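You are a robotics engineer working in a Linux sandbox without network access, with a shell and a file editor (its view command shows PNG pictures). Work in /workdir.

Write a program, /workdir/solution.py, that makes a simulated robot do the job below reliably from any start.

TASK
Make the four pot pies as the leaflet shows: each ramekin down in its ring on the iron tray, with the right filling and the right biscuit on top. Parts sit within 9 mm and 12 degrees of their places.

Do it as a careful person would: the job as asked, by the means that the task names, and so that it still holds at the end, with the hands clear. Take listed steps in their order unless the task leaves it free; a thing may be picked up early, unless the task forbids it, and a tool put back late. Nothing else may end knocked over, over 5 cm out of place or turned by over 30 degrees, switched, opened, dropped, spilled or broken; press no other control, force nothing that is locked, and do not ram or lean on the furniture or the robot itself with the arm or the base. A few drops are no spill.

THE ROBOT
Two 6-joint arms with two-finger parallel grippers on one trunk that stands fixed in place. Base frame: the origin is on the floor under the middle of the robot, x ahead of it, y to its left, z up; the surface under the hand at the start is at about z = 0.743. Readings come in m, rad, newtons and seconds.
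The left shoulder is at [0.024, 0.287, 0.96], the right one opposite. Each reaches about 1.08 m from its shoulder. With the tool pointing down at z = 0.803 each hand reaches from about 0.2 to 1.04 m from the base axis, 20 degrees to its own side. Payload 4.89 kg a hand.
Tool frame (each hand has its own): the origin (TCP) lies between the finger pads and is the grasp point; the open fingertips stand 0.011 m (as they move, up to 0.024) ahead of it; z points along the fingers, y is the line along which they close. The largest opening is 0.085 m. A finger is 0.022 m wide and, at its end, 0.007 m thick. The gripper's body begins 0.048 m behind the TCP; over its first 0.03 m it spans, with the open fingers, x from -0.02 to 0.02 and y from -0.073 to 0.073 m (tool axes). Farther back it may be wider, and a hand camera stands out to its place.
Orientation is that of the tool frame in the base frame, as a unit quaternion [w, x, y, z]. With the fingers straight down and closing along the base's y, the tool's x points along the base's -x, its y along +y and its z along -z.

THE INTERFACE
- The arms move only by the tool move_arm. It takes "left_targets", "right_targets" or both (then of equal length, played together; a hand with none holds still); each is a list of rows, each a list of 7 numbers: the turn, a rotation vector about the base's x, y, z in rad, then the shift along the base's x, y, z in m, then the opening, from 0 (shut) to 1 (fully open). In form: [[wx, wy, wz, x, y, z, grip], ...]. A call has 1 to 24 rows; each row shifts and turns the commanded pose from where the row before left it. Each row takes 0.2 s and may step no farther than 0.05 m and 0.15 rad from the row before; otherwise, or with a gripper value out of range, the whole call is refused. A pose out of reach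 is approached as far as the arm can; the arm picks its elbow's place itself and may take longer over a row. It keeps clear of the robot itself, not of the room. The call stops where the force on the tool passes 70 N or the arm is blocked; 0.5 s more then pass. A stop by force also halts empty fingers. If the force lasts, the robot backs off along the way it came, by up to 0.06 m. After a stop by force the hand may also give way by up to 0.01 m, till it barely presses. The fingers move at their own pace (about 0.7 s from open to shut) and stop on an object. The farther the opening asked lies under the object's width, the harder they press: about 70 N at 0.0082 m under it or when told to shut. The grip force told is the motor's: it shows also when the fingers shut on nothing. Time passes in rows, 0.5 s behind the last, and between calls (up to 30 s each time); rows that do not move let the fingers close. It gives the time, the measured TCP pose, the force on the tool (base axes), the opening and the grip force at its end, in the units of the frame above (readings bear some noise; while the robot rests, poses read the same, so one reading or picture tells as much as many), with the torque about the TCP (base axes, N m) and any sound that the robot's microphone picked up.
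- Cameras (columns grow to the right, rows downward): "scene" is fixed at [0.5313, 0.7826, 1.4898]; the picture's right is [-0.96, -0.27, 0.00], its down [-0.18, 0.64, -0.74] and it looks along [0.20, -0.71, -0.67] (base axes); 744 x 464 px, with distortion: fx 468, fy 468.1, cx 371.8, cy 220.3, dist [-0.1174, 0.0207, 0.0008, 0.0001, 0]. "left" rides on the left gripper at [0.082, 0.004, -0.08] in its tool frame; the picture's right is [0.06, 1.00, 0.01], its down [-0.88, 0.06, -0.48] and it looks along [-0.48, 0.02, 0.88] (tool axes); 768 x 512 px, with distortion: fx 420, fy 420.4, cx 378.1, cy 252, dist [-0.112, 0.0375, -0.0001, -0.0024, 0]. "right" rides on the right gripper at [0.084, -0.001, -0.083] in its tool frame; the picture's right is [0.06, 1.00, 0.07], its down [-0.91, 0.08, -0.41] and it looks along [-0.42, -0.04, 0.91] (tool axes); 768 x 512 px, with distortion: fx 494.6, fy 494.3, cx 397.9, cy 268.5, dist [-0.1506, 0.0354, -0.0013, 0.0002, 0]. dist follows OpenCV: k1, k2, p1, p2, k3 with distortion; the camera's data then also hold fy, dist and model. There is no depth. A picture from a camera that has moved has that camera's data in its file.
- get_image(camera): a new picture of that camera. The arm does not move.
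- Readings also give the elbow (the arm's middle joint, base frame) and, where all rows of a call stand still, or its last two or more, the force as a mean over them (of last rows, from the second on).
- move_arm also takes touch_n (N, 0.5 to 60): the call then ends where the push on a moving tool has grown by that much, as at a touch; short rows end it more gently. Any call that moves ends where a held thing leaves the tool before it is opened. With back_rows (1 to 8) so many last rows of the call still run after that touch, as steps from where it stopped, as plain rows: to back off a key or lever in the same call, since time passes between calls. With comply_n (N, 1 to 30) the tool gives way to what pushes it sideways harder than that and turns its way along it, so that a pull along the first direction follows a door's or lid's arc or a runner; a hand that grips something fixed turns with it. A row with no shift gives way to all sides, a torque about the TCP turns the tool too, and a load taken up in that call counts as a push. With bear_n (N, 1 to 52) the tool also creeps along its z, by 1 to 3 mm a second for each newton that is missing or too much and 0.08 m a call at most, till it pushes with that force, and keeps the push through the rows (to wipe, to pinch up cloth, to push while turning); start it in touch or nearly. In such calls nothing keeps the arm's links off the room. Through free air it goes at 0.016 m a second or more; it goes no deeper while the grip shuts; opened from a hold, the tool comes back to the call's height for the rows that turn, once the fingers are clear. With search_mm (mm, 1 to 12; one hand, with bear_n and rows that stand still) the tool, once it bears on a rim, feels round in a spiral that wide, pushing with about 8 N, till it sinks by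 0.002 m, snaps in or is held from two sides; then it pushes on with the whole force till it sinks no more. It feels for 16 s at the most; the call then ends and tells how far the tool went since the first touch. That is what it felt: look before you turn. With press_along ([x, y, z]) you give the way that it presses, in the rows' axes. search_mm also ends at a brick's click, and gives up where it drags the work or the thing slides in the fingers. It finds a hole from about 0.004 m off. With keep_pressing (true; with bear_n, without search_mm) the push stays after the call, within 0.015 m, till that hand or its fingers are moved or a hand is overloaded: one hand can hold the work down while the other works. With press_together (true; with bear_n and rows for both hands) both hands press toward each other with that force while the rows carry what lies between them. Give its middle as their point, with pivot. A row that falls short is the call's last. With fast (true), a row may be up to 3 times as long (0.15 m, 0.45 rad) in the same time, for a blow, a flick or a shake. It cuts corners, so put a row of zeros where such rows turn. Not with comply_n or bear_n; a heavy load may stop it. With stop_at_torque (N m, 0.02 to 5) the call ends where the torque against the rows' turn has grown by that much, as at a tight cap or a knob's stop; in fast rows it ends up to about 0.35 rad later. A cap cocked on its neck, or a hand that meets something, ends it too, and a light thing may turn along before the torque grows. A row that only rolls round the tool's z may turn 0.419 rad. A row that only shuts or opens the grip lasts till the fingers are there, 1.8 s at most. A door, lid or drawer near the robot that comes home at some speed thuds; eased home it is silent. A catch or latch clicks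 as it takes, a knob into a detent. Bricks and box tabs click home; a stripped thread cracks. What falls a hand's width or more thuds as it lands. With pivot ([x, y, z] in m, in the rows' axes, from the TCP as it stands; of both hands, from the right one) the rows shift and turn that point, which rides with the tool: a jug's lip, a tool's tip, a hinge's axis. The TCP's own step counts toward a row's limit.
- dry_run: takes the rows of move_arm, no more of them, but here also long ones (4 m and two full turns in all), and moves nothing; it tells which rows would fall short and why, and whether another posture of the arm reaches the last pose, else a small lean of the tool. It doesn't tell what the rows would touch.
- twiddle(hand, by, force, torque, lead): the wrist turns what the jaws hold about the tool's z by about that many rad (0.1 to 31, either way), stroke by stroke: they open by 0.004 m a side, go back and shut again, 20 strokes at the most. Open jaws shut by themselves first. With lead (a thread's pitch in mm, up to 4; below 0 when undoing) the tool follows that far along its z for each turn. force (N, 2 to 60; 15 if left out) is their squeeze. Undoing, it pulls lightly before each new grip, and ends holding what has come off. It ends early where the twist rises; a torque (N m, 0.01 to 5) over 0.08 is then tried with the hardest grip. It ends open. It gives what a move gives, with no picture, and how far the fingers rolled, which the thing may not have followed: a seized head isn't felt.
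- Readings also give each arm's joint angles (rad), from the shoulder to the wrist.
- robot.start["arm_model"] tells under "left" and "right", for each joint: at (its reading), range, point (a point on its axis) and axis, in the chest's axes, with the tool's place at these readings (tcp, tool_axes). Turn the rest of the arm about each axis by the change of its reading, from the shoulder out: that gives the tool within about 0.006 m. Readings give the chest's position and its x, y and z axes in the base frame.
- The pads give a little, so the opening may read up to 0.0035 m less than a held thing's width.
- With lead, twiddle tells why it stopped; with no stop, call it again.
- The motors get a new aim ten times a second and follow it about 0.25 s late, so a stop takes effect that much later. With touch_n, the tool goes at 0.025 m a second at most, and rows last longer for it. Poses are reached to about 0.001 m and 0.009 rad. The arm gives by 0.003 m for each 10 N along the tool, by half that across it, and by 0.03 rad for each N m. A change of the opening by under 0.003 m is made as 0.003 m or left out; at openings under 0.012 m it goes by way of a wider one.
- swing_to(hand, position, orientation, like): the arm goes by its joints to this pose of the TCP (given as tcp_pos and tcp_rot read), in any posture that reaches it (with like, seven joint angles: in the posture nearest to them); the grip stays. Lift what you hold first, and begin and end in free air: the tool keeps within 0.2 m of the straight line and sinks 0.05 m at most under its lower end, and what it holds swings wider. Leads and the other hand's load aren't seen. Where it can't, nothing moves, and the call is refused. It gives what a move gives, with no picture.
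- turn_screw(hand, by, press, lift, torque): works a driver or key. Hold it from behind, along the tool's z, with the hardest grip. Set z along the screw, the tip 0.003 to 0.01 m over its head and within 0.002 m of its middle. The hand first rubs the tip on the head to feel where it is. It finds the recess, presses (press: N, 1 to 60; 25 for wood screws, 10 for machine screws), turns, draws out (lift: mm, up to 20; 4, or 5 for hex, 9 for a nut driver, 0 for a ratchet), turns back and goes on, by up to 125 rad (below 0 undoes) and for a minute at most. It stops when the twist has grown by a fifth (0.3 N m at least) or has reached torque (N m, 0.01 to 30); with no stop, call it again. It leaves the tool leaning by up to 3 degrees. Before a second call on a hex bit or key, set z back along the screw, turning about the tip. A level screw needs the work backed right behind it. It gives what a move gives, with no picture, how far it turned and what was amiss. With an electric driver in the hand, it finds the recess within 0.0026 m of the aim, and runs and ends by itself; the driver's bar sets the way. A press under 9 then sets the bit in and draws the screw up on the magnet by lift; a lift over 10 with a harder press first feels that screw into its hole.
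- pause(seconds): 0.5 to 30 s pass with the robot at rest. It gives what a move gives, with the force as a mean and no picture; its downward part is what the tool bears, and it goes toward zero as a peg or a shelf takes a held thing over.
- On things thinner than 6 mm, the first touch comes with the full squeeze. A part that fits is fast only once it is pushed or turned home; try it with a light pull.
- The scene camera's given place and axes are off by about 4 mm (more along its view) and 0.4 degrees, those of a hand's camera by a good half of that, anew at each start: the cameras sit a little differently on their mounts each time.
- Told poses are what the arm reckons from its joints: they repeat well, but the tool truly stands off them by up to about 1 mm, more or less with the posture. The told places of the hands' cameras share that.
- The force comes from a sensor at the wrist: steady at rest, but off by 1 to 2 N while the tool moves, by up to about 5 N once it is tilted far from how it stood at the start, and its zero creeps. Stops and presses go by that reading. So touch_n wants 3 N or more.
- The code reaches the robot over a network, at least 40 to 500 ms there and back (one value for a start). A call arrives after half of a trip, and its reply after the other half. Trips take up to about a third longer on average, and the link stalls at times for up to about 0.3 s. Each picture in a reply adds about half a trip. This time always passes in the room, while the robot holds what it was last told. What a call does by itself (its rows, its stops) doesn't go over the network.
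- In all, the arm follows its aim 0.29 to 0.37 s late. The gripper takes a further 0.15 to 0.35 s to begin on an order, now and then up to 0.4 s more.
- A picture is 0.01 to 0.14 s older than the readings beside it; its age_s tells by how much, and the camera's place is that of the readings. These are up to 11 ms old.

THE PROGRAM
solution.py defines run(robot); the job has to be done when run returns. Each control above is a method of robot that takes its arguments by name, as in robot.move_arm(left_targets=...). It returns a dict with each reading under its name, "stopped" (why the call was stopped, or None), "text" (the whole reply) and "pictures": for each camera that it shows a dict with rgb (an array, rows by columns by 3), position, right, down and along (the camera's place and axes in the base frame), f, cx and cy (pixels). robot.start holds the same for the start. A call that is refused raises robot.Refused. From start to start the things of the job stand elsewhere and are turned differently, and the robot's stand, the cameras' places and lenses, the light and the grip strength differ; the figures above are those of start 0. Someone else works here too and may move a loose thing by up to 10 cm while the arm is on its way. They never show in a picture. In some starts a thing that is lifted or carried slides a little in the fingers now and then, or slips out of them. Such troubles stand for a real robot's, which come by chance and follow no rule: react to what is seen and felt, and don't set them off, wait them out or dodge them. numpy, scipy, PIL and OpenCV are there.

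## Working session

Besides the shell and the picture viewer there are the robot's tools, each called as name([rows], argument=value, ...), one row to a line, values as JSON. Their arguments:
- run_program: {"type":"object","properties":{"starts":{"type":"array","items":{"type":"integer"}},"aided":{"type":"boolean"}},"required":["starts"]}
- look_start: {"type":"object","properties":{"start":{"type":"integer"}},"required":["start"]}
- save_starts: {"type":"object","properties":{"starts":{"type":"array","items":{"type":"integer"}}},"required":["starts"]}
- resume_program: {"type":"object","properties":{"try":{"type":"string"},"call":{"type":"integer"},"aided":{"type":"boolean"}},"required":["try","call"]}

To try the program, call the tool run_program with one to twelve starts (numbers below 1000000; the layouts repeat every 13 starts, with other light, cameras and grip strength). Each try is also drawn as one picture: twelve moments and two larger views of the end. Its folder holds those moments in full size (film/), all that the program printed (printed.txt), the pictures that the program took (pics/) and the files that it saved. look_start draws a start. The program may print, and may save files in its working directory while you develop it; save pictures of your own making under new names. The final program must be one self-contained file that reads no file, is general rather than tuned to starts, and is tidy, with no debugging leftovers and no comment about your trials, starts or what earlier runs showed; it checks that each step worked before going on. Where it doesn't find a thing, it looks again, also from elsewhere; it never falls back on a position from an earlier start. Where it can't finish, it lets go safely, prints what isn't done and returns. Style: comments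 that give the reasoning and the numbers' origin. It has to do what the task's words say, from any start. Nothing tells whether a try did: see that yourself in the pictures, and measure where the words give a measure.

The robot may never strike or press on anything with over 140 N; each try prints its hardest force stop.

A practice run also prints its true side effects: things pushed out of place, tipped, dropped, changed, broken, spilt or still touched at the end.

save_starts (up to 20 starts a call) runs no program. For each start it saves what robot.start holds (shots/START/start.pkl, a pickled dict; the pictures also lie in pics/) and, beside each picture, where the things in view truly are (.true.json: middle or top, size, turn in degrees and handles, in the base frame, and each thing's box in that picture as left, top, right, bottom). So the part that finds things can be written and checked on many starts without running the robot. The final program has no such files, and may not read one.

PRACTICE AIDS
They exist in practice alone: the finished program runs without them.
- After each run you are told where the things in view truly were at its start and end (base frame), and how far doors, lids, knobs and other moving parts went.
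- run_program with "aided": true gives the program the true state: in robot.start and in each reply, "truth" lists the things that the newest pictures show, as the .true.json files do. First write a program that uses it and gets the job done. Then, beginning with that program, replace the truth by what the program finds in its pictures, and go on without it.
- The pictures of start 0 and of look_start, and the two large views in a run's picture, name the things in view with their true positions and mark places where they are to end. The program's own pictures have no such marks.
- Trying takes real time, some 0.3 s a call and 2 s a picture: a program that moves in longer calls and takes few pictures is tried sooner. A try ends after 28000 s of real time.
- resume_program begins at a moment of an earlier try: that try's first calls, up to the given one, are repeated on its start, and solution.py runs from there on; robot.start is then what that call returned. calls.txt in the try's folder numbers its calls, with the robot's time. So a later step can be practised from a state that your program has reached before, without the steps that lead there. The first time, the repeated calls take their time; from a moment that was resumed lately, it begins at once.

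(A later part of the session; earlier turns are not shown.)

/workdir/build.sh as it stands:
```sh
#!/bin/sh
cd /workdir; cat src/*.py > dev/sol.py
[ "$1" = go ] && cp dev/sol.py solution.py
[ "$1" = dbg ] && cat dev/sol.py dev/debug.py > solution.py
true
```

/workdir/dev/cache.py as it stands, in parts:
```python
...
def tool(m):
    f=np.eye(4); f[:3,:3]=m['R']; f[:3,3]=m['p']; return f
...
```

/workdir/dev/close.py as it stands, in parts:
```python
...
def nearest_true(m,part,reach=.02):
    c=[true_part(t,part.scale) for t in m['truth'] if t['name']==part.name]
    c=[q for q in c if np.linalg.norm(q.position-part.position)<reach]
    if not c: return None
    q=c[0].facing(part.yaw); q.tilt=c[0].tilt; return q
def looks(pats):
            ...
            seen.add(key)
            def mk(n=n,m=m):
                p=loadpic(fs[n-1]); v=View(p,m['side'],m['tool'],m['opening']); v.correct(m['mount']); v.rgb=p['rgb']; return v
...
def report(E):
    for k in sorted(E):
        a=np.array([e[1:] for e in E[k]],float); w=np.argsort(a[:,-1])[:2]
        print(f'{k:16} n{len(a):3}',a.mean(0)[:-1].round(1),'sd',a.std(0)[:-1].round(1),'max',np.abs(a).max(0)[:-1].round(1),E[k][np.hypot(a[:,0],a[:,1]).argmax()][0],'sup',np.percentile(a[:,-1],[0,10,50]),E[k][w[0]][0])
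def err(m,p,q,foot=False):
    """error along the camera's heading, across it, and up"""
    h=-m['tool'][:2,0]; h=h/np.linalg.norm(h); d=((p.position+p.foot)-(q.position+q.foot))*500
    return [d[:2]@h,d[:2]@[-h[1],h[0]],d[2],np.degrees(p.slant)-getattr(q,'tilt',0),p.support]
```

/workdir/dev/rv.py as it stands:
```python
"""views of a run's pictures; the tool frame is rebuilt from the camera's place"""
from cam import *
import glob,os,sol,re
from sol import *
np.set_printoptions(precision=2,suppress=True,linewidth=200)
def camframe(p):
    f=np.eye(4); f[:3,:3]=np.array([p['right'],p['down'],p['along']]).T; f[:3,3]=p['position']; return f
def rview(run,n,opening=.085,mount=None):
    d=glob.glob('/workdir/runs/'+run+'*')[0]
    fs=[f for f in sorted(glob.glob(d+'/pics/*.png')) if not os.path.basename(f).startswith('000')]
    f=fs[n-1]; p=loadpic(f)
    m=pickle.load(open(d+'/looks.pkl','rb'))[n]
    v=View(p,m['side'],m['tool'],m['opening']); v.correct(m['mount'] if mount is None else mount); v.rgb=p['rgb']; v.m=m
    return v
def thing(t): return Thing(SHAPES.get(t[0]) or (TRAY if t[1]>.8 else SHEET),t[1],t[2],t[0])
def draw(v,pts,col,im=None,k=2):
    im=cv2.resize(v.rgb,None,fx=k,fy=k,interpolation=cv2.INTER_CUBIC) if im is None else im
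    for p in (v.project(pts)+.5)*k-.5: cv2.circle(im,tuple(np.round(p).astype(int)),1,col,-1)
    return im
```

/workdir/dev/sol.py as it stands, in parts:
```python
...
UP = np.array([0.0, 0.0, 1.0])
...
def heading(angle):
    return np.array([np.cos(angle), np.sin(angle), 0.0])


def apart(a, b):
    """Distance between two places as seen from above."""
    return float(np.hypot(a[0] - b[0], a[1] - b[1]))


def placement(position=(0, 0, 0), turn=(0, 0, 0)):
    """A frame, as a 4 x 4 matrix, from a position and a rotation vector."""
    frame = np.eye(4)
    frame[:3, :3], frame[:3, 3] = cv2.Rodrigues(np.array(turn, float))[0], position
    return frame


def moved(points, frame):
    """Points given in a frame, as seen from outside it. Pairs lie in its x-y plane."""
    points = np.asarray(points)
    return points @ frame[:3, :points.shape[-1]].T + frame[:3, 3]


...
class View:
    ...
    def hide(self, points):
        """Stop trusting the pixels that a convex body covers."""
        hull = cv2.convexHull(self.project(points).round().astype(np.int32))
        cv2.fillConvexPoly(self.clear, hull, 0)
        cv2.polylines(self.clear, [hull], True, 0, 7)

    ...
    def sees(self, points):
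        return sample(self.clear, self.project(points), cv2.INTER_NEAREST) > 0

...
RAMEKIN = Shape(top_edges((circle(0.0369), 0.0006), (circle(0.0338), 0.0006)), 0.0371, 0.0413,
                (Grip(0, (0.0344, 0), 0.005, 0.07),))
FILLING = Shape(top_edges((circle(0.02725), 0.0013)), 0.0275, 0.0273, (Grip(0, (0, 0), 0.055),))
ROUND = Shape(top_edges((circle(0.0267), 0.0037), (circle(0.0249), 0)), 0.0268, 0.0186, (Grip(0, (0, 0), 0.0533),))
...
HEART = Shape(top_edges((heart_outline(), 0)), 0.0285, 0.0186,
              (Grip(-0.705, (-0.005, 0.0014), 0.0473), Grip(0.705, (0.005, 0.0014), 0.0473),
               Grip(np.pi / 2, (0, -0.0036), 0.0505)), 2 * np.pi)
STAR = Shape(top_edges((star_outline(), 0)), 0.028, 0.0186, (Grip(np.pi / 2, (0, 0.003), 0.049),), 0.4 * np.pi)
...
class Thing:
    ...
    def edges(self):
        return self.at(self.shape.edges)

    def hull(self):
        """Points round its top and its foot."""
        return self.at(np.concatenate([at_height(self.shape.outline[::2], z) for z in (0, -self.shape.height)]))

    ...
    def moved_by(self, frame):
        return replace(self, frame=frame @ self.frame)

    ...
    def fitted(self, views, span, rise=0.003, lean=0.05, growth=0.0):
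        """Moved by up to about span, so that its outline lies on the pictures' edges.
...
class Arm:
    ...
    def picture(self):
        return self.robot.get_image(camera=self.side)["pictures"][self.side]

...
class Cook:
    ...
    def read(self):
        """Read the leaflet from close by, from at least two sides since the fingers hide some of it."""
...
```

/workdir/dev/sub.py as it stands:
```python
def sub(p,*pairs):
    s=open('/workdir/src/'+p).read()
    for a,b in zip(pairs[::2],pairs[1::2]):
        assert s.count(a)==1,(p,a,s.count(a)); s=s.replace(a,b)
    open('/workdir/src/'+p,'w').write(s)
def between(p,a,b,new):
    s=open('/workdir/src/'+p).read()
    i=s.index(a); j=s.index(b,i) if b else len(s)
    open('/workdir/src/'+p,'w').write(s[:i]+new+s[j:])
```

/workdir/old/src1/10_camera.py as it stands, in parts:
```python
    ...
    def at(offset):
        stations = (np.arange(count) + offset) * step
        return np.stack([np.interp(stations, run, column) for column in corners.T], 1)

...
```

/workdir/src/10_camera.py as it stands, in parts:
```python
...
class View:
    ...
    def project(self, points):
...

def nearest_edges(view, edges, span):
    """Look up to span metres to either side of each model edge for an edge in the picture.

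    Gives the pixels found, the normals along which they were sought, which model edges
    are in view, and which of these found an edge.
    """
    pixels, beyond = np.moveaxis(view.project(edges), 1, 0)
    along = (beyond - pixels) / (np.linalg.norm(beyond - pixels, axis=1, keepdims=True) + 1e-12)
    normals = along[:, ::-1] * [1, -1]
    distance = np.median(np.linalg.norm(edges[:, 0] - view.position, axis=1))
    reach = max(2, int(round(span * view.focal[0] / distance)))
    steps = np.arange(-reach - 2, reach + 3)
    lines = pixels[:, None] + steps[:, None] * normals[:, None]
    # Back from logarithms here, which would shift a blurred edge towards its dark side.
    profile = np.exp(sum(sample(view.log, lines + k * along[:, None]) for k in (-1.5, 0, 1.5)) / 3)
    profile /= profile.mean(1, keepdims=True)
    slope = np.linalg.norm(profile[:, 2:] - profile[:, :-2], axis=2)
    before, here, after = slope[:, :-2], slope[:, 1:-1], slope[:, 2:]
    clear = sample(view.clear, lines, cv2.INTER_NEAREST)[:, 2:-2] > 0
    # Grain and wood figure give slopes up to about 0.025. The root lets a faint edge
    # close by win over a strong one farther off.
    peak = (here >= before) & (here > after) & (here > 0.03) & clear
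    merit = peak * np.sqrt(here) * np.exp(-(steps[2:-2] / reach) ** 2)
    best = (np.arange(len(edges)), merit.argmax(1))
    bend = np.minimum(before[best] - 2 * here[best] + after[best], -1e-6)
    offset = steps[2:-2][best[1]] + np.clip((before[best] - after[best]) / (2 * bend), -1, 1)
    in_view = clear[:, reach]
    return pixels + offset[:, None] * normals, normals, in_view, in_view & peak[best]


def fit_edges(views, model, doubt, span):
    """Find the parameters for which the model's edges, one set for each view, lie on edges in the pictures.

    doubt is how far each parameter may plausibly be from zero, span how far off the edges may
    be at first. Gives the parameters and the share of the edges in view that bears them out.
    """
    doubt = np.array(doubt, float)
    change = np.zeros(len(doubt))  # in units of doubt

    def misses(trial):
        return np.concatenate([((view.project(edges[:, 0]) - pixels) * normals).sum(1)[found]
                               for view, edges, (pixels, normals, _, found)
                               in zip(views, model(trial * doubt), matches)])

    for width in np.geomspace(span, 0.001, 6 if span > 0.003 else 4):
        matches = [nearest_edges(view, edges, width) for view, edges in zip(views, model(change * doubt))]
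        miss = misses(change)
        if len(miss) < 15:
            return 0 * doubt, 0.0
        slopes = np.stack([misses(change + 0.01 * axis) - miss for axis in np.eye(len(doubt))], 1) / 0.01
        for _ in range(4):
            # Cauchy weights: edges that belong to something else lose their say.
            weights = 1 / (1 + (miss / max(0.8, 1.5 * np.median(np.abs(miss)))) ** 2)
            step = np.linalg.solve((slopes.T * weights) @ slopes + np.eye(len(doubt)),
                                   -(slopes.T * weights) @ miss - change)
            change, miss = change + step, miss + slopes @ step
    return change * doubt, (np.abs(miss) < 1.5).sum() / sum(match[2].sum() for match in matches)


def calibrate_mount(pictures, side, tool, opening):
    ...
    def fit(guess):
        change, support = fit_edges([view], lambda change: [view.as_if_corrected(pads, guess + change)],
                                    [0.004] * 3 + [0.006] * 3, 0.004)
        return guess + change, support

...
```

```bash
cd /workdir/dev && python - <<'EOF'
from sub import *
sub('10_camera.py',
'''def nearest_edges(view, edges, span):
    """Look up to span metres to either side of each model edge for an edge in the picture.

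    Gives the pixels found, the normals along which they were sought, which model edges
    are in view, and which of these found an edge.
    """''','''def nearest_edges(view, edges, span, roughness):
    """Look up to span metres to either side of each model edge for an edge in the picture.

    Gives the pixels found, the normals along which they were sought, which model edges
    are in view, and which of these found an edge. The normals measure in pixels or in units
    of the model's roughness, whichever is coarser.
    """''',
'''    distance = np.median(np.linalg.norm(edges[:, 0] - view.position, axis=1))
    reach = max(2, int(round(span * view.focal[0] / distance)))''',
'''    per_metre = view.focal[0] / np.median(np.linalg.norm(edges[:, 0] - view.position, axis=1))
    reach = max(2, int(round(span * per_metre)))''',
'''    return pixels + offset[:, None] * normals, normals, in_view, in_view & peak[best]''',
'''    return pixels + offset[:, None] * normals, normals / max(1, roughness * per_metre), in_view, in_view & peak[best]''',
'def fit_edges(views, model, doubt, span):','def fit_edges(views, model, doubt, span, roughness=0.0005):',
'nearest_edges(view, edges, width) for','nearest_edges(view, edges, width, roughness) for',
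'[0.004] * 3 + [0.006] * 3, 0.004)','[0.004] * 3 + [0.006] * 3, 0.004, roughness=0)')
EOF
cd .. && ./build.sh && cd dev && cat > t_foot.py <<'EOF'
from close import *
import sys
E={}
for tag,kind,m,mk,e,tray in looks(sys.argv[1:]):
    q=nearest_true(m,e)
    if not q or kind=='placed' or q.tilt>2: continue
    v=mk(); nm=e.name.split()[-1] if 'ramekin' in e.name else e.name.split()[0]
    if kind=='pick': q=q.fitted([v],.002,lean=.005,rise=.001)
    r={'ramekin':.034/.0369}.get(nm,1)
    ed=q.shape.edges[:70]*[r,r,0]-[0,0,q.shape.height]; ed=q.at(ed)
    out=np.cross(ed[:,1]-ed[:,0],q.frame[:3,2]); out/=np.linalg.norm(out,axis=1,keepdims=True); d=v.position-ed[:,0]; d/=np.linalg.norm(d,axis=1,keepdims=True)
    ed=ed[(out*d).sum(1)>.25]
    if len(ed)<3: continue
    px,n,iv,f=nearest_edges(v,ed,.003,0)
    pm=v.focal[0]/np.linalg.norm(ed[:,0]-v.position,axis=1).mean()
    o=((px-v.project(ed[:,0]))*n).sum(1)/pm*1000*np.sign(((v.project(ed[:,0])-v.project(q.foot))*n).sum(1).mean())
    if f.sum()>2: E.setdefault(kind+' '+nm,[]).append([np.median(o[f]),len(ed),f.mean()])
for k in sorted(E): a=np.array(E[k]); print(k,len(a),np.median(a,0),a.std(0))
EOF
python t_foot.py 009 010; python t_close.py 009 010 | grep -v prior
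```

```text
held gravy 13 [-1.88 19.    1.  ] [0.82 4.17 0.06]
held heart 5 [-0.08 19.    1.  ] [0.48 7.6  0.05]
held ramekin 32 [-0.76 13.    1.  ] [0.43 2.51 0.  ]
held round 10 [-1.26 18.    1.  ] [0.68 2.57 0.  ]
held star 4 [-0.26 21.    1.  ] [0.46 0.   0.02]
held vegetable 12 [-2.28 16.    1.  ] [0.96 2.7  0.05]
pick gravy 12 [-0.5 16.   1. ] [0.95 5.12 0.  ]
pick heart 4 [-0.79 18.    1.  ] [0.07 3.03 0.03]
pick ramekin 32 [-0.45  9.    1.  ] [0.19 4.33 0.12]
pick round 10 [-0.84 14.5   1.  ] [0.29 3.32 0.  ]
pick star 4 [-0.89 13.    1.  ] [0.06 2.17 0.  ]
pick vegetable 12 [-1.95 10.    1.  ] [1.01 4.23 0.  ]
aim rim          n 48 [ 0.2 -0.1 -0.   0.1] sd [0.6 0.4 0.3 0.2] max [1.4 1.1 0.8 0.6] 010/28:50 sup [0.   0.92 0.98] 010/29:56
aim tray         n 32 [ 1.  -0.1  0.   0. ] sd [1.1 0.5 0.  0. ] max [3.2 1.3 0.  0. ] 010/30:32 sup [0.   0.64 0.85] 010/28:38
held gravy       n 13 [ 0.2 -0.1  0.1  2. ] sd [1.1 0.9 0.6 2. ] max [2.6 1.7 1.2 7.2] 010/38:58 sup [0.65 0.8  0.94] 010/27:44
held heart       n  5 [-0.4 -0.1 -0.1  1.2] sd [0.6 0.5 0.2 1.3] max [1.2 0.8 0.5 3.6] 010/26:62 sup [0.89 0.93 1.  ] 010/30:62
held ramekin     n 32 [-0.7 -0.3  1.6  1.4] sd [1.  2.  1.7 1.4] max [2.7 4.2 6.1 6.5] 010/38:46 sup [0.84 0.93 0.99] 010/26:38
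held round       n 11 [ 0.5  0.1 -0.   2.7] sd [1.1 0.5 0.7 2.5] max [2.6 1.  2.1 9.3] 010/28:59 sup [0.72 0.78 0.81] 010/26:59
held star        n  5 [-1.  -0.2  0.3  1.4] sd [0.7 0.6 0.4 0.9] max [1.8 1.  1.  2.2] 010/38:70 sup [0.88 0.91 0.95] 010/28:65
held vegetable   n 14 [-0.2 -0.1  0.4  0.8] sd [0.8 0.6 1.  1.2] max [1.5 1.5 2.6 3.2] 009/14:158 sup [0.84 0.89 0.96] 009/14:158
pick gravy       n 13 [-0.3 -0.1  0.5  1.7] sd [0.4 0.5 0.5 1.1] max [0.9 1.1 1.8 3.6] 010/28:43 sup [0.86 0.93 0.99] 009/14:154
pick heart       n  5 [-0.6 -0.1  0.   0.4] sd [0.5 0.7 0.5 0.3] max [1.1 1.2 0.6 0.9] 010/28:61 sup [0.99 0.99 1.  ] 010/28:61
pick ramekin     n 34 [ 0.3 -0.1 -0.5  0.3] sd [0.5 0.5 0.5 0.2] max [1.2 1.1 1.4 0.6] 010/30:34 sup [0.83 0.94 0.98] 009/15:31
pick round       n 11 [ 0.5 -0.2  0.1  1. ] sd [0.7 0.4 0.7 1.4] max [1.5 0.8 1.8 5.2] 010/28:58 sup [0.89 0.89 0.93] 010/38:63
pick star        n  5 [-0.2  0.2 -1.   0.2] sd [0.2 0.3 0.2 0.5] max [0.5 0.6 1.2 0.9] 010/38:69 sup [0.9  0.92 0.97] 010/28:64
pick vegetable   n 14 [ 0.  -0.2  0.5  0.7] sd [0.4 0.5 0.7 0.3] max [0.8 1.  1.8 1.5] 010/28:46 sup [0.9  0.96 0.99] 009/14:157
placed gravy     n 12 [ 0.5  0.  -0.8  2.9] sd [1.  0.6 1.4 1.8] max [2.7 1.3 4.3 7.4] 009/14:156 sup [0.84 0.84 0.91] 009/14:153
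placed heart     n  5 [-1.   0.1  0.7  0.4] sd [0.5 0.7 0.5 0.2] max [1.7 0.9 1.5 0.7] 010/26:63 sup [0.99 0.99 0.99] 010/28:63
placed ramekin   n 32 [ 0.  -0.4 -0.2  0.3] sd [0.4 0.4 0.4 0.2] max [0.9 1.4 1.2 0.7] 009/14:39 sup [0.93 0.94 0.98] 009/14:33
placed round     n 10 [-0.7  0.   2.3  2.2] sd [1.3 0.4 2.  1.9] max [3.4 0.7 5.6 7. ] 010/28:60 sup [0.83 0.84 0.9 ] 010/29:60
placed star      n  5 [-0.8  0.2  0.1  0.5] sd [0.2 0.6 0.4 0.3] max [1.1 0.9 0.6 1. ] 010/29:66 sup [0.97 0.97 0.97] 010/26:71
placed vegetable n 13 [ 0.5 -0.3 -1.3  3. ] sd [1.6 0.5 3.1 1.9] max [ 5.   1.1 10.   6.5] 010/38:53 sup [0.86 0.86 0.9 ] 010/26:45
```

```bash
cd /workdir/dev && cat > t_load.py <<'EOF'
from close import *
import sys,time
TAPER={RAMEKIN:.895,FILLING:.89,ROUND:.945,HEART:.99,STAR:.99}
def near_foot(part,view):
    foot=part.shape.edges[:70]*[TAPER[part.shape],TAPER[part.shape],0]-part.shape.height*UP
    out=np.cross(foot[:,1]-foot[:,0],UP); sight=moved(view.position,np.linalg.inv(part.frame))-foot[:,0]
    return foot[(out*sight).sum(1)>.25*np.linalg.norm(out,axis=1)*np.linalg.norm(sight,axis=1)]
def fl(load,tool,view,pen,span,xs,zs,angs,doubt):
    edges=np.r_[load.shape.edges,near_foot(load.moved_by(tool),view)]
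    def slid(c): return load.moved_by(tool@placement(c[:3],c[3:]))
    def fit(x,z,a):
        g=np.array([x,0,z,0,a,0])
        c,s=fit_edges([view],lambda c:[slid(g+c).at(edges)],doubt,span)
        c=c+g
        return s-pen*np.linalg.norm(c*[1,1,.6,0,.03,0]),s,c
    _,s,c=max(itertools.starmap(fit,itertools.product(xs,zs,angs)),key=lambda r:r[0])
    return replace(slid(c),support=s)
D=[]
for tag,kind,m,mk,e,tray in looks(sys.argv[1:]):
    q=nearest_true(m,e)
    if q and kind=='held': D.append((tag,m,mk,e,q))
rng=np.random.default_rng(0)
E={}; t=time.time()
for tag,m,mk,e,q in D:
    v=mk(); nm=e.name.split()[-1] if 'ramekin' in e.name else e.name.split()[0]
    load=thing(m['load'])
    args=(10,.004,(0,-.006,.006),(0,.005,.01),(0,),[.004,.0007,.004,.015,.06,.03])
    E.setdefault('still '+nm,[]).append([tag]+err(m,fl(load,m['tool'],v,*args),q))
    s=placement((rng.uniform(-7,7)/1000,0,rng.uniform(-1,8)/1000),(0,rng.uniform(-.15,.15),0))
    E.setdefault('slid '+nm,[]).append([tag]+err(m,fl(load.moved_by(np.linalg.inv(s)),m['tool'],v,*args),q))
report(E); print((time.time()-t)/len(D)/2)
EOF
python t_load.py 009 010
```

```text
Traceback (most recent call last):
  File "/workdir/dev/t_load.py", line 25, in <module>
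    v=mk(); nm=e.name.split()[-1] if 'ramekin' in e.name else e.name.split()[0]
  File "/workdir/dev/close.py", line 22, in mk
    p=loadpic(fs[n-1]); v=View(p,m['side'],m['tool'],m['opening']); v.correct(m['mount']); v.rgb=p['rgb']; return v
              ~~^^^^^
IndexError: list index out of range
```

```bash
cd /workdir/dev && sed -i 's/def mk(n=n,m=m):/def mk(n=n,m=m,fs=fs):/' close.py && python t_load.py 009 010
```

```text
slid gravy       n 13 [-1.8  0.1  1.7  3.1] sd [2.2 0.6 2.2 2. ] max [5.8 1.1 5.  5.7] 010/38:58 sup [0.75 0.94 0.97] 010/27:44
slid heart       n  5 [ 0.7 -0.2 -1.3  1.2] sd [0.5 0.5 0.7 0.3] max [1.4 0.9 2.  1.6] 010/28:62 sup [0.95 0.96 0.99] 010/28:62
slid ramekin     n 32 [-0.3 -0.2  0.2  1.4] sd [1.6 0.7 2.3 2.2] max [ 6.7  2.  12.3  9.3] 010/38:43 sup [0.72 0.83 0.99] 010/26:38
slid round       n 11 [0.1 0.1 0.3 1.6] sd [1.9 0.5 1.5 3.6] max [ 5.1  1.   3.4 12.7] 010/28:56 sup [0.76 0.8  0.85] 010/38:61
slid star        n  5 [ 1.6 -0.3 -3.   2.5] sd [0.5 0.5 0.7 1. ] max [2.2 1.1 3.7 3.8] 010/29:65 sup [0.94 0.95 0.96] 010/38:70
slid vegetable   n 14 [-0.2 -0.2  1.   1.9] sd [1.7 0.5 3.5 2.4] max [4.6 1.4 9.3 8.3] 010/26:44 sup [0.93 0.94 0.98] 009/14:158
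still gravy      n 13 [-0.4  0.1  0.1  0.9] sd [1.5 0.6 1.4 1.2] max [3.4 1.2 3.3 3.8] 010/26:50 sup [0.88 0.94 0.97] 010/28:53
still heart      n  5 [ 0.8 -0.2 -1.3  1.1] sd [0.8 0.4 0.4 1. ] max [2.  0.8 2.  2.6] 010/28:62 sup [0.96 0.97 1.  ] 010/28:62
still ramekin    n 32 [ 0.1 -0.1 -0.2  0.3] sd [0.5 0.5 0.5 0.4] max [1.2 1.1 1.1 0.8] 010/28:32 sup [0.96 0.98 1.  ] 009/22:32
still round      n 11 [0.4 0.  0.2 0.5] sd [1.  0.5 1.3 1.1] max [2.3 0.7 3.1 3.1] 010/26:56 sup [0.81 0.82 0.86] 009/14:164
still star       n  5 [ 1.6 -0.2 -2.7  2.2] sd [0.6 0.5 0.4 1. ] max [2.3 1.1 2.9 3.6] 010/30:65 sup [0.96 0.96 0.96] 010/28:65
still vegetable  n 14 [-0.9 -0.1  1.1  0.6] sd [0.8 0.4 0.6 1. ] max [2.8 1.1 2.3 2.5] 010/26:44 sup [0.92 0.95 0.98] 009/14:158
0.10518424063920975
```

```bash
cd /workdir/dev && cat > t_size.py <<'EOF'
from close import *
import sys
E={}
for tag,kind,m,mk,e,tray in looks(sys.argv[1:]):
    q=nearest_true(m,e)
    if not q or q.tilt>2: continue
    v=mk(); nm=e.name.split()[-1] if 'ramekin' in e.name else e.name.split()[0]
    if kind=='held' and q.shape is FILLING: continue
    p=q.fitted([v],.002,lean=0,rise=0,growth=.05)
    E.setdefault(kind+' '+nm,[]).append([p.scale/q.scale*100]+err(m,p,q)[:2])
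for k in sorted(E): a=np.array(E[k]); print(k,len(a),np.mean(a,0),a.std(0))
EOF
python t_size.py 009 010; python - <<'EOF'
import pickle,glob
for d in sorted(glob.glob('/workdir/runs/010*')):
    L=pickle.load(open(d+'/looks.pkl','rb')); S={}
    for n,m in L.items():
        if n!='tall' and n<30:
            for t in m['truth']: S.setdefault(t['name'],t)
    sc=L[31]['tray'][1]
    print(d[-2:],round(sc,3),{k:[round(x*1000/sc,1) for x in S[k]['size']] for k in S if any(w in k for w in ('star','heart','round','gravy','red ram'))})
EOF
```

```text
held heart 5 [99.41 -0.46 -0.12] [1.59 0.31 0.43]
held ramekin 32 [99.79  0.04 -0.24] [1.53 0.82 0.7 ]
held round 11 [100.26  -0.12   0.1 ] [2.09 0.75 0.59]
held star 4 [97.2  -0.79  0.03] [2.35 0.08 0.17]
pick gravy 13 [100.17   0.1   -0.16] [0.66 0.5  0.46]
pick heart 5 [100.11  -0.52  -0.14] [0.35 0.48 0.69]
pick ramekin 34 [99.62  0.07 -0.04] [0.36 0.61 0.45]
pick round 11 [100.16   0.4   -0.15] [0.25 0.64 0.4 ]
pick star 4 [99.39 -0.81  0.27] [0.15 0.2  0.3 ]
pick vegetable 14 [100.49   0.33  -0.14] [0.58 0.65 0.55]
placed gravy 12 [99.43  0.22  0.02] [1.25 0.56 0.57]
placed heart 5 [100.47  -0.59   0.07] [0.35 0.68 0.67]
placed ramekin 32 [99.8   0.01 -0.33] [0.35 0.49 0.38]
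placed round 10 [100.96   0.57  -0.01] [0.32 0.6  0.43]
placed star 5 [100.05  -0.73   0.14] [0.18 0.23 0.59]
placed vegetable 13 [99.39  0.26 -0.05] [1.68 0.69 0.7 ]
26 1.0 {'red ramekin': [np.float64(74.0), np.float64(74.0), np.float64(41.0)], 'gravy filling': [np.float64(55.0), np.float64(55.0), np.float64(27.0)], 'round biscuit': [np.float64(54.0), np.float64(54.0), np.float64(19.0)], 'heart biscuit': [np.float64(53.0), np.float64(51.0), np.float64(19.0)], 'star biscuit': [np.float64(54.0), np.float64(51.0), np.float64(19.0)]}
27 1.045 {'red ramekin': [np.float64(74.6), np.float64(74.6), np.float64(41.2)], 'gravy filling': [np.float64(55.5), np.float64(55.5), np.float64(27.8)], 'round biscuit': [np.float64(53.6), np.float64(53.6), np.float64(18.2)], 'heart biscuit': [np.float64(53.6), np.float64(50.7), np.float64(18.2)], 'star biscuit': [np.float64(53.6), np.float64(51.7), np.float64(18.2)]}
28 1.029 {'red ramekin': [np.float64(73.9), np.float64(73.9), np.float64(40.8)], 'gravy filling': [np.float64(55.4), np.float64(55.4), np.float64(27.2)], 'round biscuit': [np.float64(53.5), np.float64(53.5), np.float64(18.5)], 'heart biscuit': [np.float64(53.5), np.float64(50.5), np.float64(18.5)], 'star biscuit': [np.float64(53.5), np.float64(51.5), np.float64(18.5)]}
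29 0.988 {'red ramekin': [np.float64(73.9), np.float64(73.9), np.float64(41.5)], 'gravy filling': [np.float64(54.7), np.float64(54.7), np.float64(27.3)], 'round biscuit': [np.float64(53.7), np.float64(53.7), np.float64(18.2)], 'heart biscuit': [np.float64(52.7), np.float64(50.6), np.float64(18.2)], 'star biscuit': [np.float64(53.7), np.float64(51.6), np.float64(18.2)]}
30 0.997 {'red ramekin': [np.float64(74.2), np.float64(74.2), np.float64(41.1)], 'gravy filling': [np.float64(55.2), np.float64(55.2), np.float64(27.1)], 'round biscuit': [np.float64(53.2), np.float64(53.2), np.float64(18.1)], 'heart biscuit': [np.float64(53.2), np.float64(51.2), np.float64(18.1)], 'star biscuit': [np.float64(54.2), np.float64(51.2), np.float64(18.1)]}
38 1.107 {'red ramekin': [np.float64(74.1), np.float64(74.1), np.float64(41.5)], 'gravy filling': [np.float64(55.1), np.float64(55.1), np.float64(27.1)], 'round biscuit': [np.float64(53.3), np.float64(53.3), np.float64(18.1)], 'heart biscuit': [np.float64(53.3), np.float64(50.6), np.float64(18.1)], 'star biscuit': [np.float64(54.2), np.float64(51.5), np.float64(18.1)]}
```

```bash
cd /workdir/dev && python - <<'EOF'
s=open('t_load.py').read()
s=s.replace("def slid(c): return load.moved_by(tool@placement(c[:3],c[3:]))","def slid(c): return replace(load.moved_by(tool@placement(c[:3],c[3:6])),scale=load.scale*(1+c[6]))")
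s=s.replace("g=np.array([x,0,z,0,a,0])","g=np.array([x,0,z,0,a,0,0])").replace("c*[1,1,.6,0,.03,0]","c*[1,1,.6,0,.03,0,.05]")
s=s.replace("args=(10,.004,(0,-.006,.006),(0,.005,.01),(0,),[.004,.0007,.004,.015,.06,.03])","args=eval(os.environ['A'])")
open('t_load.py','w').write(s)
EOF
A="(10,.003,(0,-.005,.005),(0,.004,.008,.012),(0,-.14,.14),[.002,.0007,.004,.015,.05,.03,.005])" python t_load.py 009 010 | cut -c1-130
A="(5,.003,(0,-.005,.005),(0,.004,.008,.012),(0,-.14,.14),[.001,.0007,.002,.015,.03,.03,.01])" python t_load.py 009 010 | cut -c1-130
```

```text
slid gravy       n 13 [-1.5  0.1  1.3  1.9] sd [1.4 0.6 1.6 1.9] max [5.8 1.  4.5 5.5] 009/14:155 sup [0.93 0.94 0.97] 010/27:44
slid heart       n  5 [ 0.7 -0.2 -1.1  1.3] sd [1.2 0.5 1.  0.5] max [2.3 0.8 1.9 1.7] 010/28:62 sup [0.97 0.97 1.  ] 010/30:62
slid ramekin     n 32 [-0.3 -0.1  0.1  0.8] sd [1.3 0.5 1.8 1.8] max [5.8 1.1 8.  9.7] 010/28:38 sup [0.83 0.96 0.99] 010/38:35
slid round       n 11 [0.1 0.1 0.2 1. ] sd [1.1 0.5 1.2 1.9] max [2.1 1.  2.4 5. ] 010/26:56 sup [0.81 0.82 0.87] 010/28:56
slid star        n  5 [ 1.5 -0.2 -2.8  2.1] sd [0.5 0.5 0.7 1.1] max [2.4 1.  3.7 3.8] 010/29:65 sup [0.95 0.95 0.96] 010/38:70
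slid vegetable   n 14 [-0.9 -0.1  1.2  0.8] sd [0.8 0.4 0.8 1.4] max [2.5 1.1 2.3 3.7] 010/26:44 sup [0.93 0.97 0.99] 009/14:158
still gravy      n 13 [-0.2  0.1  0.1  1.1] sd [1.4 0.6 1.7 1.5] max [3.5 1.2 3.6 5.7] 010/26:50 sup [0.94 0.95 0.97] 010/28:44
still heart      n  5 [ 0.6 -0.2 -1.   0.8] sd [0.8 0.4 0.6 0.4] max [1.5 0.8 2.  1.3] 010/28:62 sup [0.98 0.98 1.  ] 010/28:62
still ramekin    n 32 [ 0.1 -0.1 -0.3  0.4] sd [0.6 0.5 0.5 0.4] max [1.8 1.  1.3 0.9] 009/22:32 sup [0.9  0.98 1.  ] 009/22:32
still round      n 11 [ 0.6  0.  -0.1  0.8] sd [1.1 0.5 0.8 1.3] max [2.6 1.  1.4 4.1] 010/28:56 sup [0.82 0.83 0.86] 010/28:59
still star       n  5 [ 1.6 -0.2 -2.8  2.3] sd [0.6 0.5 0.2 1. ] max [2.3 1.1 3.1 3.6] 010/29:65 sup [0.96 0.96 0.97] 010/28:65
still vegetable  n 14 [-0.4 -0.2  0.6  0.2] sd [0.9 0.5 1.1 0.8] max [2.2 1.4 2.3 1.5] 010/38:49 sup [0.94 0.95 0.98] 009/14:158
0.2618529811501503
slid gravy       n 13 [-1.   0.   1.2  1.7] sd [1.2 0.6 1.7 1.8] max [2.9 1.3 4.9 5.8] 010/29:50 sup [0.95 0.95 0.97] 009/14:155
slid heart       n  5 [ 0.4 -0.2 -0.6  1.4] sd [1.7 0.6 1.4 0.4] max [3.3 0.9 2.2 1.9] 010/28:62 sup [0.96 0.97 1.  ] 010/28:62
slid ramekin     n 32 [ 0.4 -0.1 -0.4  0.8] sd [1.  0.6 1.9 1. ] max [3.  1.7 9.2 4.1] 010/38:35 sup [0.83 0.97 0.99] 010/38:35
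slid round       n 11 [-0.2  0.1  0.1  0.6] sd [1.  0.5 1.5 1.3] max [2.  1.  3.3 4.3] 010/38:61 sup [0.81 0.83 0.87] 010/28:59
slid star        n  5 [ 1.7 -0.2 -2.8  1.7] sd [0.6 0.5 0.9 1.3] max [2.2 1.  4.  3.1] 010/29:65 sup [0.95 0.95 0.96] 010/38:70
slid vegetable   n 14 [-0.9 -0.2  1.   0.7] sd [1.3 0.4 2.1 1.4] max [3.7 1.1 4.5 3.5] 010/29:44 sup [0.93 0.96 0.99] 009/14:158
still gravy      n 13 [ 0.3  0.  -0.3  1.3] sd [1.4 0.6 1.5 1.7] max [3.9 1.2 4.  5.7] 010/26:50 sup [0.93 0.94 0.98] 010/27:44
still heart      n  5 [ 0.6 -0.2 -1.1  1. ] sd [0.8 0.5 0.4 1.1] max [1.7 0.8 1.7 2.9] 010/28:62 sup [0.98 0.98 1.  ] 010/28:62
still ramekin    n 32 [ 0.3 -0.1 -0.6  0.3] sd [0.7 0.5 0.6 0.4] max [3.2 1.  2.2 0.9] 009/22:32 sup [0.9  0.98 1.  ] 009/22:32
still round      n 11 [ 0.3  0.  -0.2  0.6] sd [0.8 0.5 0.9 1. ] max [1.9 1.  2.5 3. ] 010/28:56 sup [0.82 0.82 0.88] 009/14:164
still star       n  5 [ 1.8 -0.2 -3.   2.4] sd [0.9 0.6 1.  1.2] max [3.2 1.2 4.6 4.1] 010/28:65 sup [0.95 0.95 0.96] 010/29:65
still vegetable  n 14 [-0.2 -0.2 -0.1  0.6] sd [0.6 0.5 1.6 1.4] max [1.3 1.4 4.5 4.8] 009/14:158 sup [0.92 0.95 0.98] 009/14:158
0.2752019315958023
```

```bash
cd /workdir && for d in runs/008* runs/009* runs/010*; do echo $d; awk '/plan .* filling/{f=1;printf "  %s ",$6} /plan .* (biscuit|ramekin)/{f=0} f&&/grip under/{printf "u%s r%s F%s ",$3,$5,$7} f&&/load pic/{printf "> F%s |",$(NF-2)} END{print ""}' $d/printed.txt | cut -c1-260; done
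```

```text
runs/008_start21
  vegetable u4.5 r3.6 F2.6 > F2.1 |  vegetable u5.7 r6.0 F4.4 > F3.8 |  vegetable u4.5 r4.1 F2.8 > F2.1 |  vegetable u4.5 r3.6 F3.7 > F3.0 |
runs/009_start14
  gravy u4.5 r3.1 F4.3 > F4.1 |  gravy u4.5 r3.1 F4.7 > F4.2 |  gravy u4.5 r3.1 F4.6 > F4.1 |  gravy u4.5 r3.1 F4.2 > F3.4 |  gravy u4.5 r3.4 F4.2 > F3.4 |  gravy u4.5 r3.1 F3.2 > F3.1 |  gravy u4.5 r3.1 F3.9 > F3.6 |  gravy u4.5 r3.1 F3.9 > F3.9 |  gravy u4.5
runs/009_start15

runs/009_start22
  vegetable u4.5 r3.2 F3.6 > F2.2 |  vegetable u5.7 r4.6 F3.7 > F3.3 |
runs/010_start26
  vegetable u4.5 r3.3 F4.7 > F4.8 |  gravy u4.5 r3.0 F3.1 > F3.2 |  gravy u4.5 r3.0 F5.0 > F4.1 |  vegetable u4.5 r3.7 F5.7 > F4.9 |
runs/010_start27
  gravy u4.5 r3.5 F2.4 > F0.4 |
runs/010_start28
  gravy u6.9 r5.8 F3.1 > F2.5 |  vegetable u4.5 r3.9 F2.2 > F1.9 |  vegetable u4.5 r3.4 F3.4 > F2.0 |  gravy u4.5 r3.9 F2.2 > F1.5 |
runs/010_start29
  vegetable u6.9 r7.0 F3.2 > F3.0 |  vegetable u5.7 r7.0 F3.7 > F3.3 |  gravy u5.7 r6.2 F2.8 > F2.8 |  gravy u4.5 r4.7 F2.2 > F1.6 |
runs/010_start30
  gravy u4.5 r2.4 F5.2 > F1.4 |  gravy u6.9 r5.7 F3.5 > F3.4 |  vegetable u4.5 r4.0 F2.9 > F1.7 |  vegetable u6.9 r7.6 F4.1 > F4.2 |
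runs/010_start38
  vegetable u5.7 r8.3 F3.6 > F2.5 |  vegetable u10.5 r12.1 F5.1 > F3.8 |  gravy u4.5 r5.1 F2.2 > F1.0 |  gravy u5.7 r7.9 F3.3 > F2.5 |
```

```bash
cd /workdir/dev && cat > t_neg.py <<'EOF'
from close import *
import sys
rng=np.random.default_rng(0); E={}
def add(k,*x): E.setdefault(k,[]).append(x)
def off(lo,hi): return placement(heading(rng.uniform(0,7))*rng.uniform(lo,hi))
for tag,kind,m,mk,e,tray in looks(sys.argv[1:]):
    q=nearest_true(m,e)
    if not q: continue
    v=mk(); nm=e.name.split()[-1] if 'ramekin' in e.name else e.name.split()[0]
    if kind!='held':
        for _ in range(4):
            g=e.moved_by(off(.015,.06)); p=g.fitted([v],.006)
            if apart(p.position,q.position)>.005: add('neg '+kind+' '+nm,v.sees(p.edges()[:,0]).sum(),p.support)
    else:
        v.hide(e.hull())
        if e.shape is RAMEKIN:
            for p in m['parts']: v.hide(thing(p).hull())
            b=tray
        else: b=min((thing(p) for p in m['parts'] if 'ramekin' in p[0]),key=lambda p:apart(p.position,e.position))
        k='tray' if b is tray else 'rim'
        add('pos '+k,v.sees(b.edges()[:,0]).sum(),b.fitted([v],.003,rise=0,lean=0).support)
        for _ in range(6):
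            g=b.moved_by(off(.012,.06)); add('neg '+k,v.sees(g.edges()[:,0]).sum(),g.fitted([v],.003,rise=0,lean=0).support)
for k in sorted(E):
    a=np.array(E[k]); print(f'{k:22}',len(a),'n',np.percentile(a[:,0],[0,10,50]),'sup',np.percentile(a[a[:,0]>=30,1],[0,10,50,90,100]))
print(np.array(sorted(E['pos tray']))[:12].T)
EOF
python t_neg.py 009 010
```

```text
neg pick gravy         52 n [50.  59.3 70. ] sup [0.   0.17 0.34 0.57 0.81]
neg pick heart         20 n [50. 63. 70.] sup [0.   0.   0.32 0.53 0.6 ]
neg pick ramekin       136 n [ 15.   73.5 120. ] sup [0.   0.14 0.29 0.47 0.66]
neg pick round         44 n [ 97.  123.3 140. ] sup [0.   0.13 0.24 0.47 0.76]
neg pick star          20 n [47. 59. 70.] sup [0.   0.   0.29 0.43 0.63]
neg pick vegetable     56 n [43.  58.5 70. ] sup [0.   0.16 0.35 0.51 0.63]
neg placed gravy       48 n [60.  68.5 70. ] sup [0.16 0.3  0.52 0.68 0.79]
neg placed heart       20 n [55. 60. 70.] sup [0.24 0.37 0.54 0.67 0.7 ]
neg placed ramekin     128 n [ 32.   68.  108.5] sup [0.   0.23 0.41 0.65 0.82]
neg placed round       40 n [ 53.  107.8 140. ] sup [0.14 0.16 0.43 0.7  0.83]
neg placed star        20 n [55.  61.5 70. ] sup [0.36 0.42 0.52 0.76 0.76]
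neg placed vegetable   52 n [50.  61.2 70. ] sup [0.19 0.36 0.54 0.67 0.71]
neg rim                288 n [ 0.  18.4 73. ] sup [0.   0.25 0.48 0.72 0.85]
neg tray               192 n [ 6. 19. 41.] sup [0.   0.   0.29 0.57 0.81]
pos rim                48 n [ 8.  76.8 84. ] sup [0.76 0.92 0.98 1.   1.  ]
pos tray               32 n [13.  22.3 41.5] sup [0.54 0.69 0.82 1.   1.  ]
[[13.   20.   21.   22.   25.   28.   31.   32.   32.   32.   32.   34.  ]
 [ 0.    1.    1.    0.82  0.77  1.    0.78  0.75  0.82  0.9   0.94  0.79]]
```

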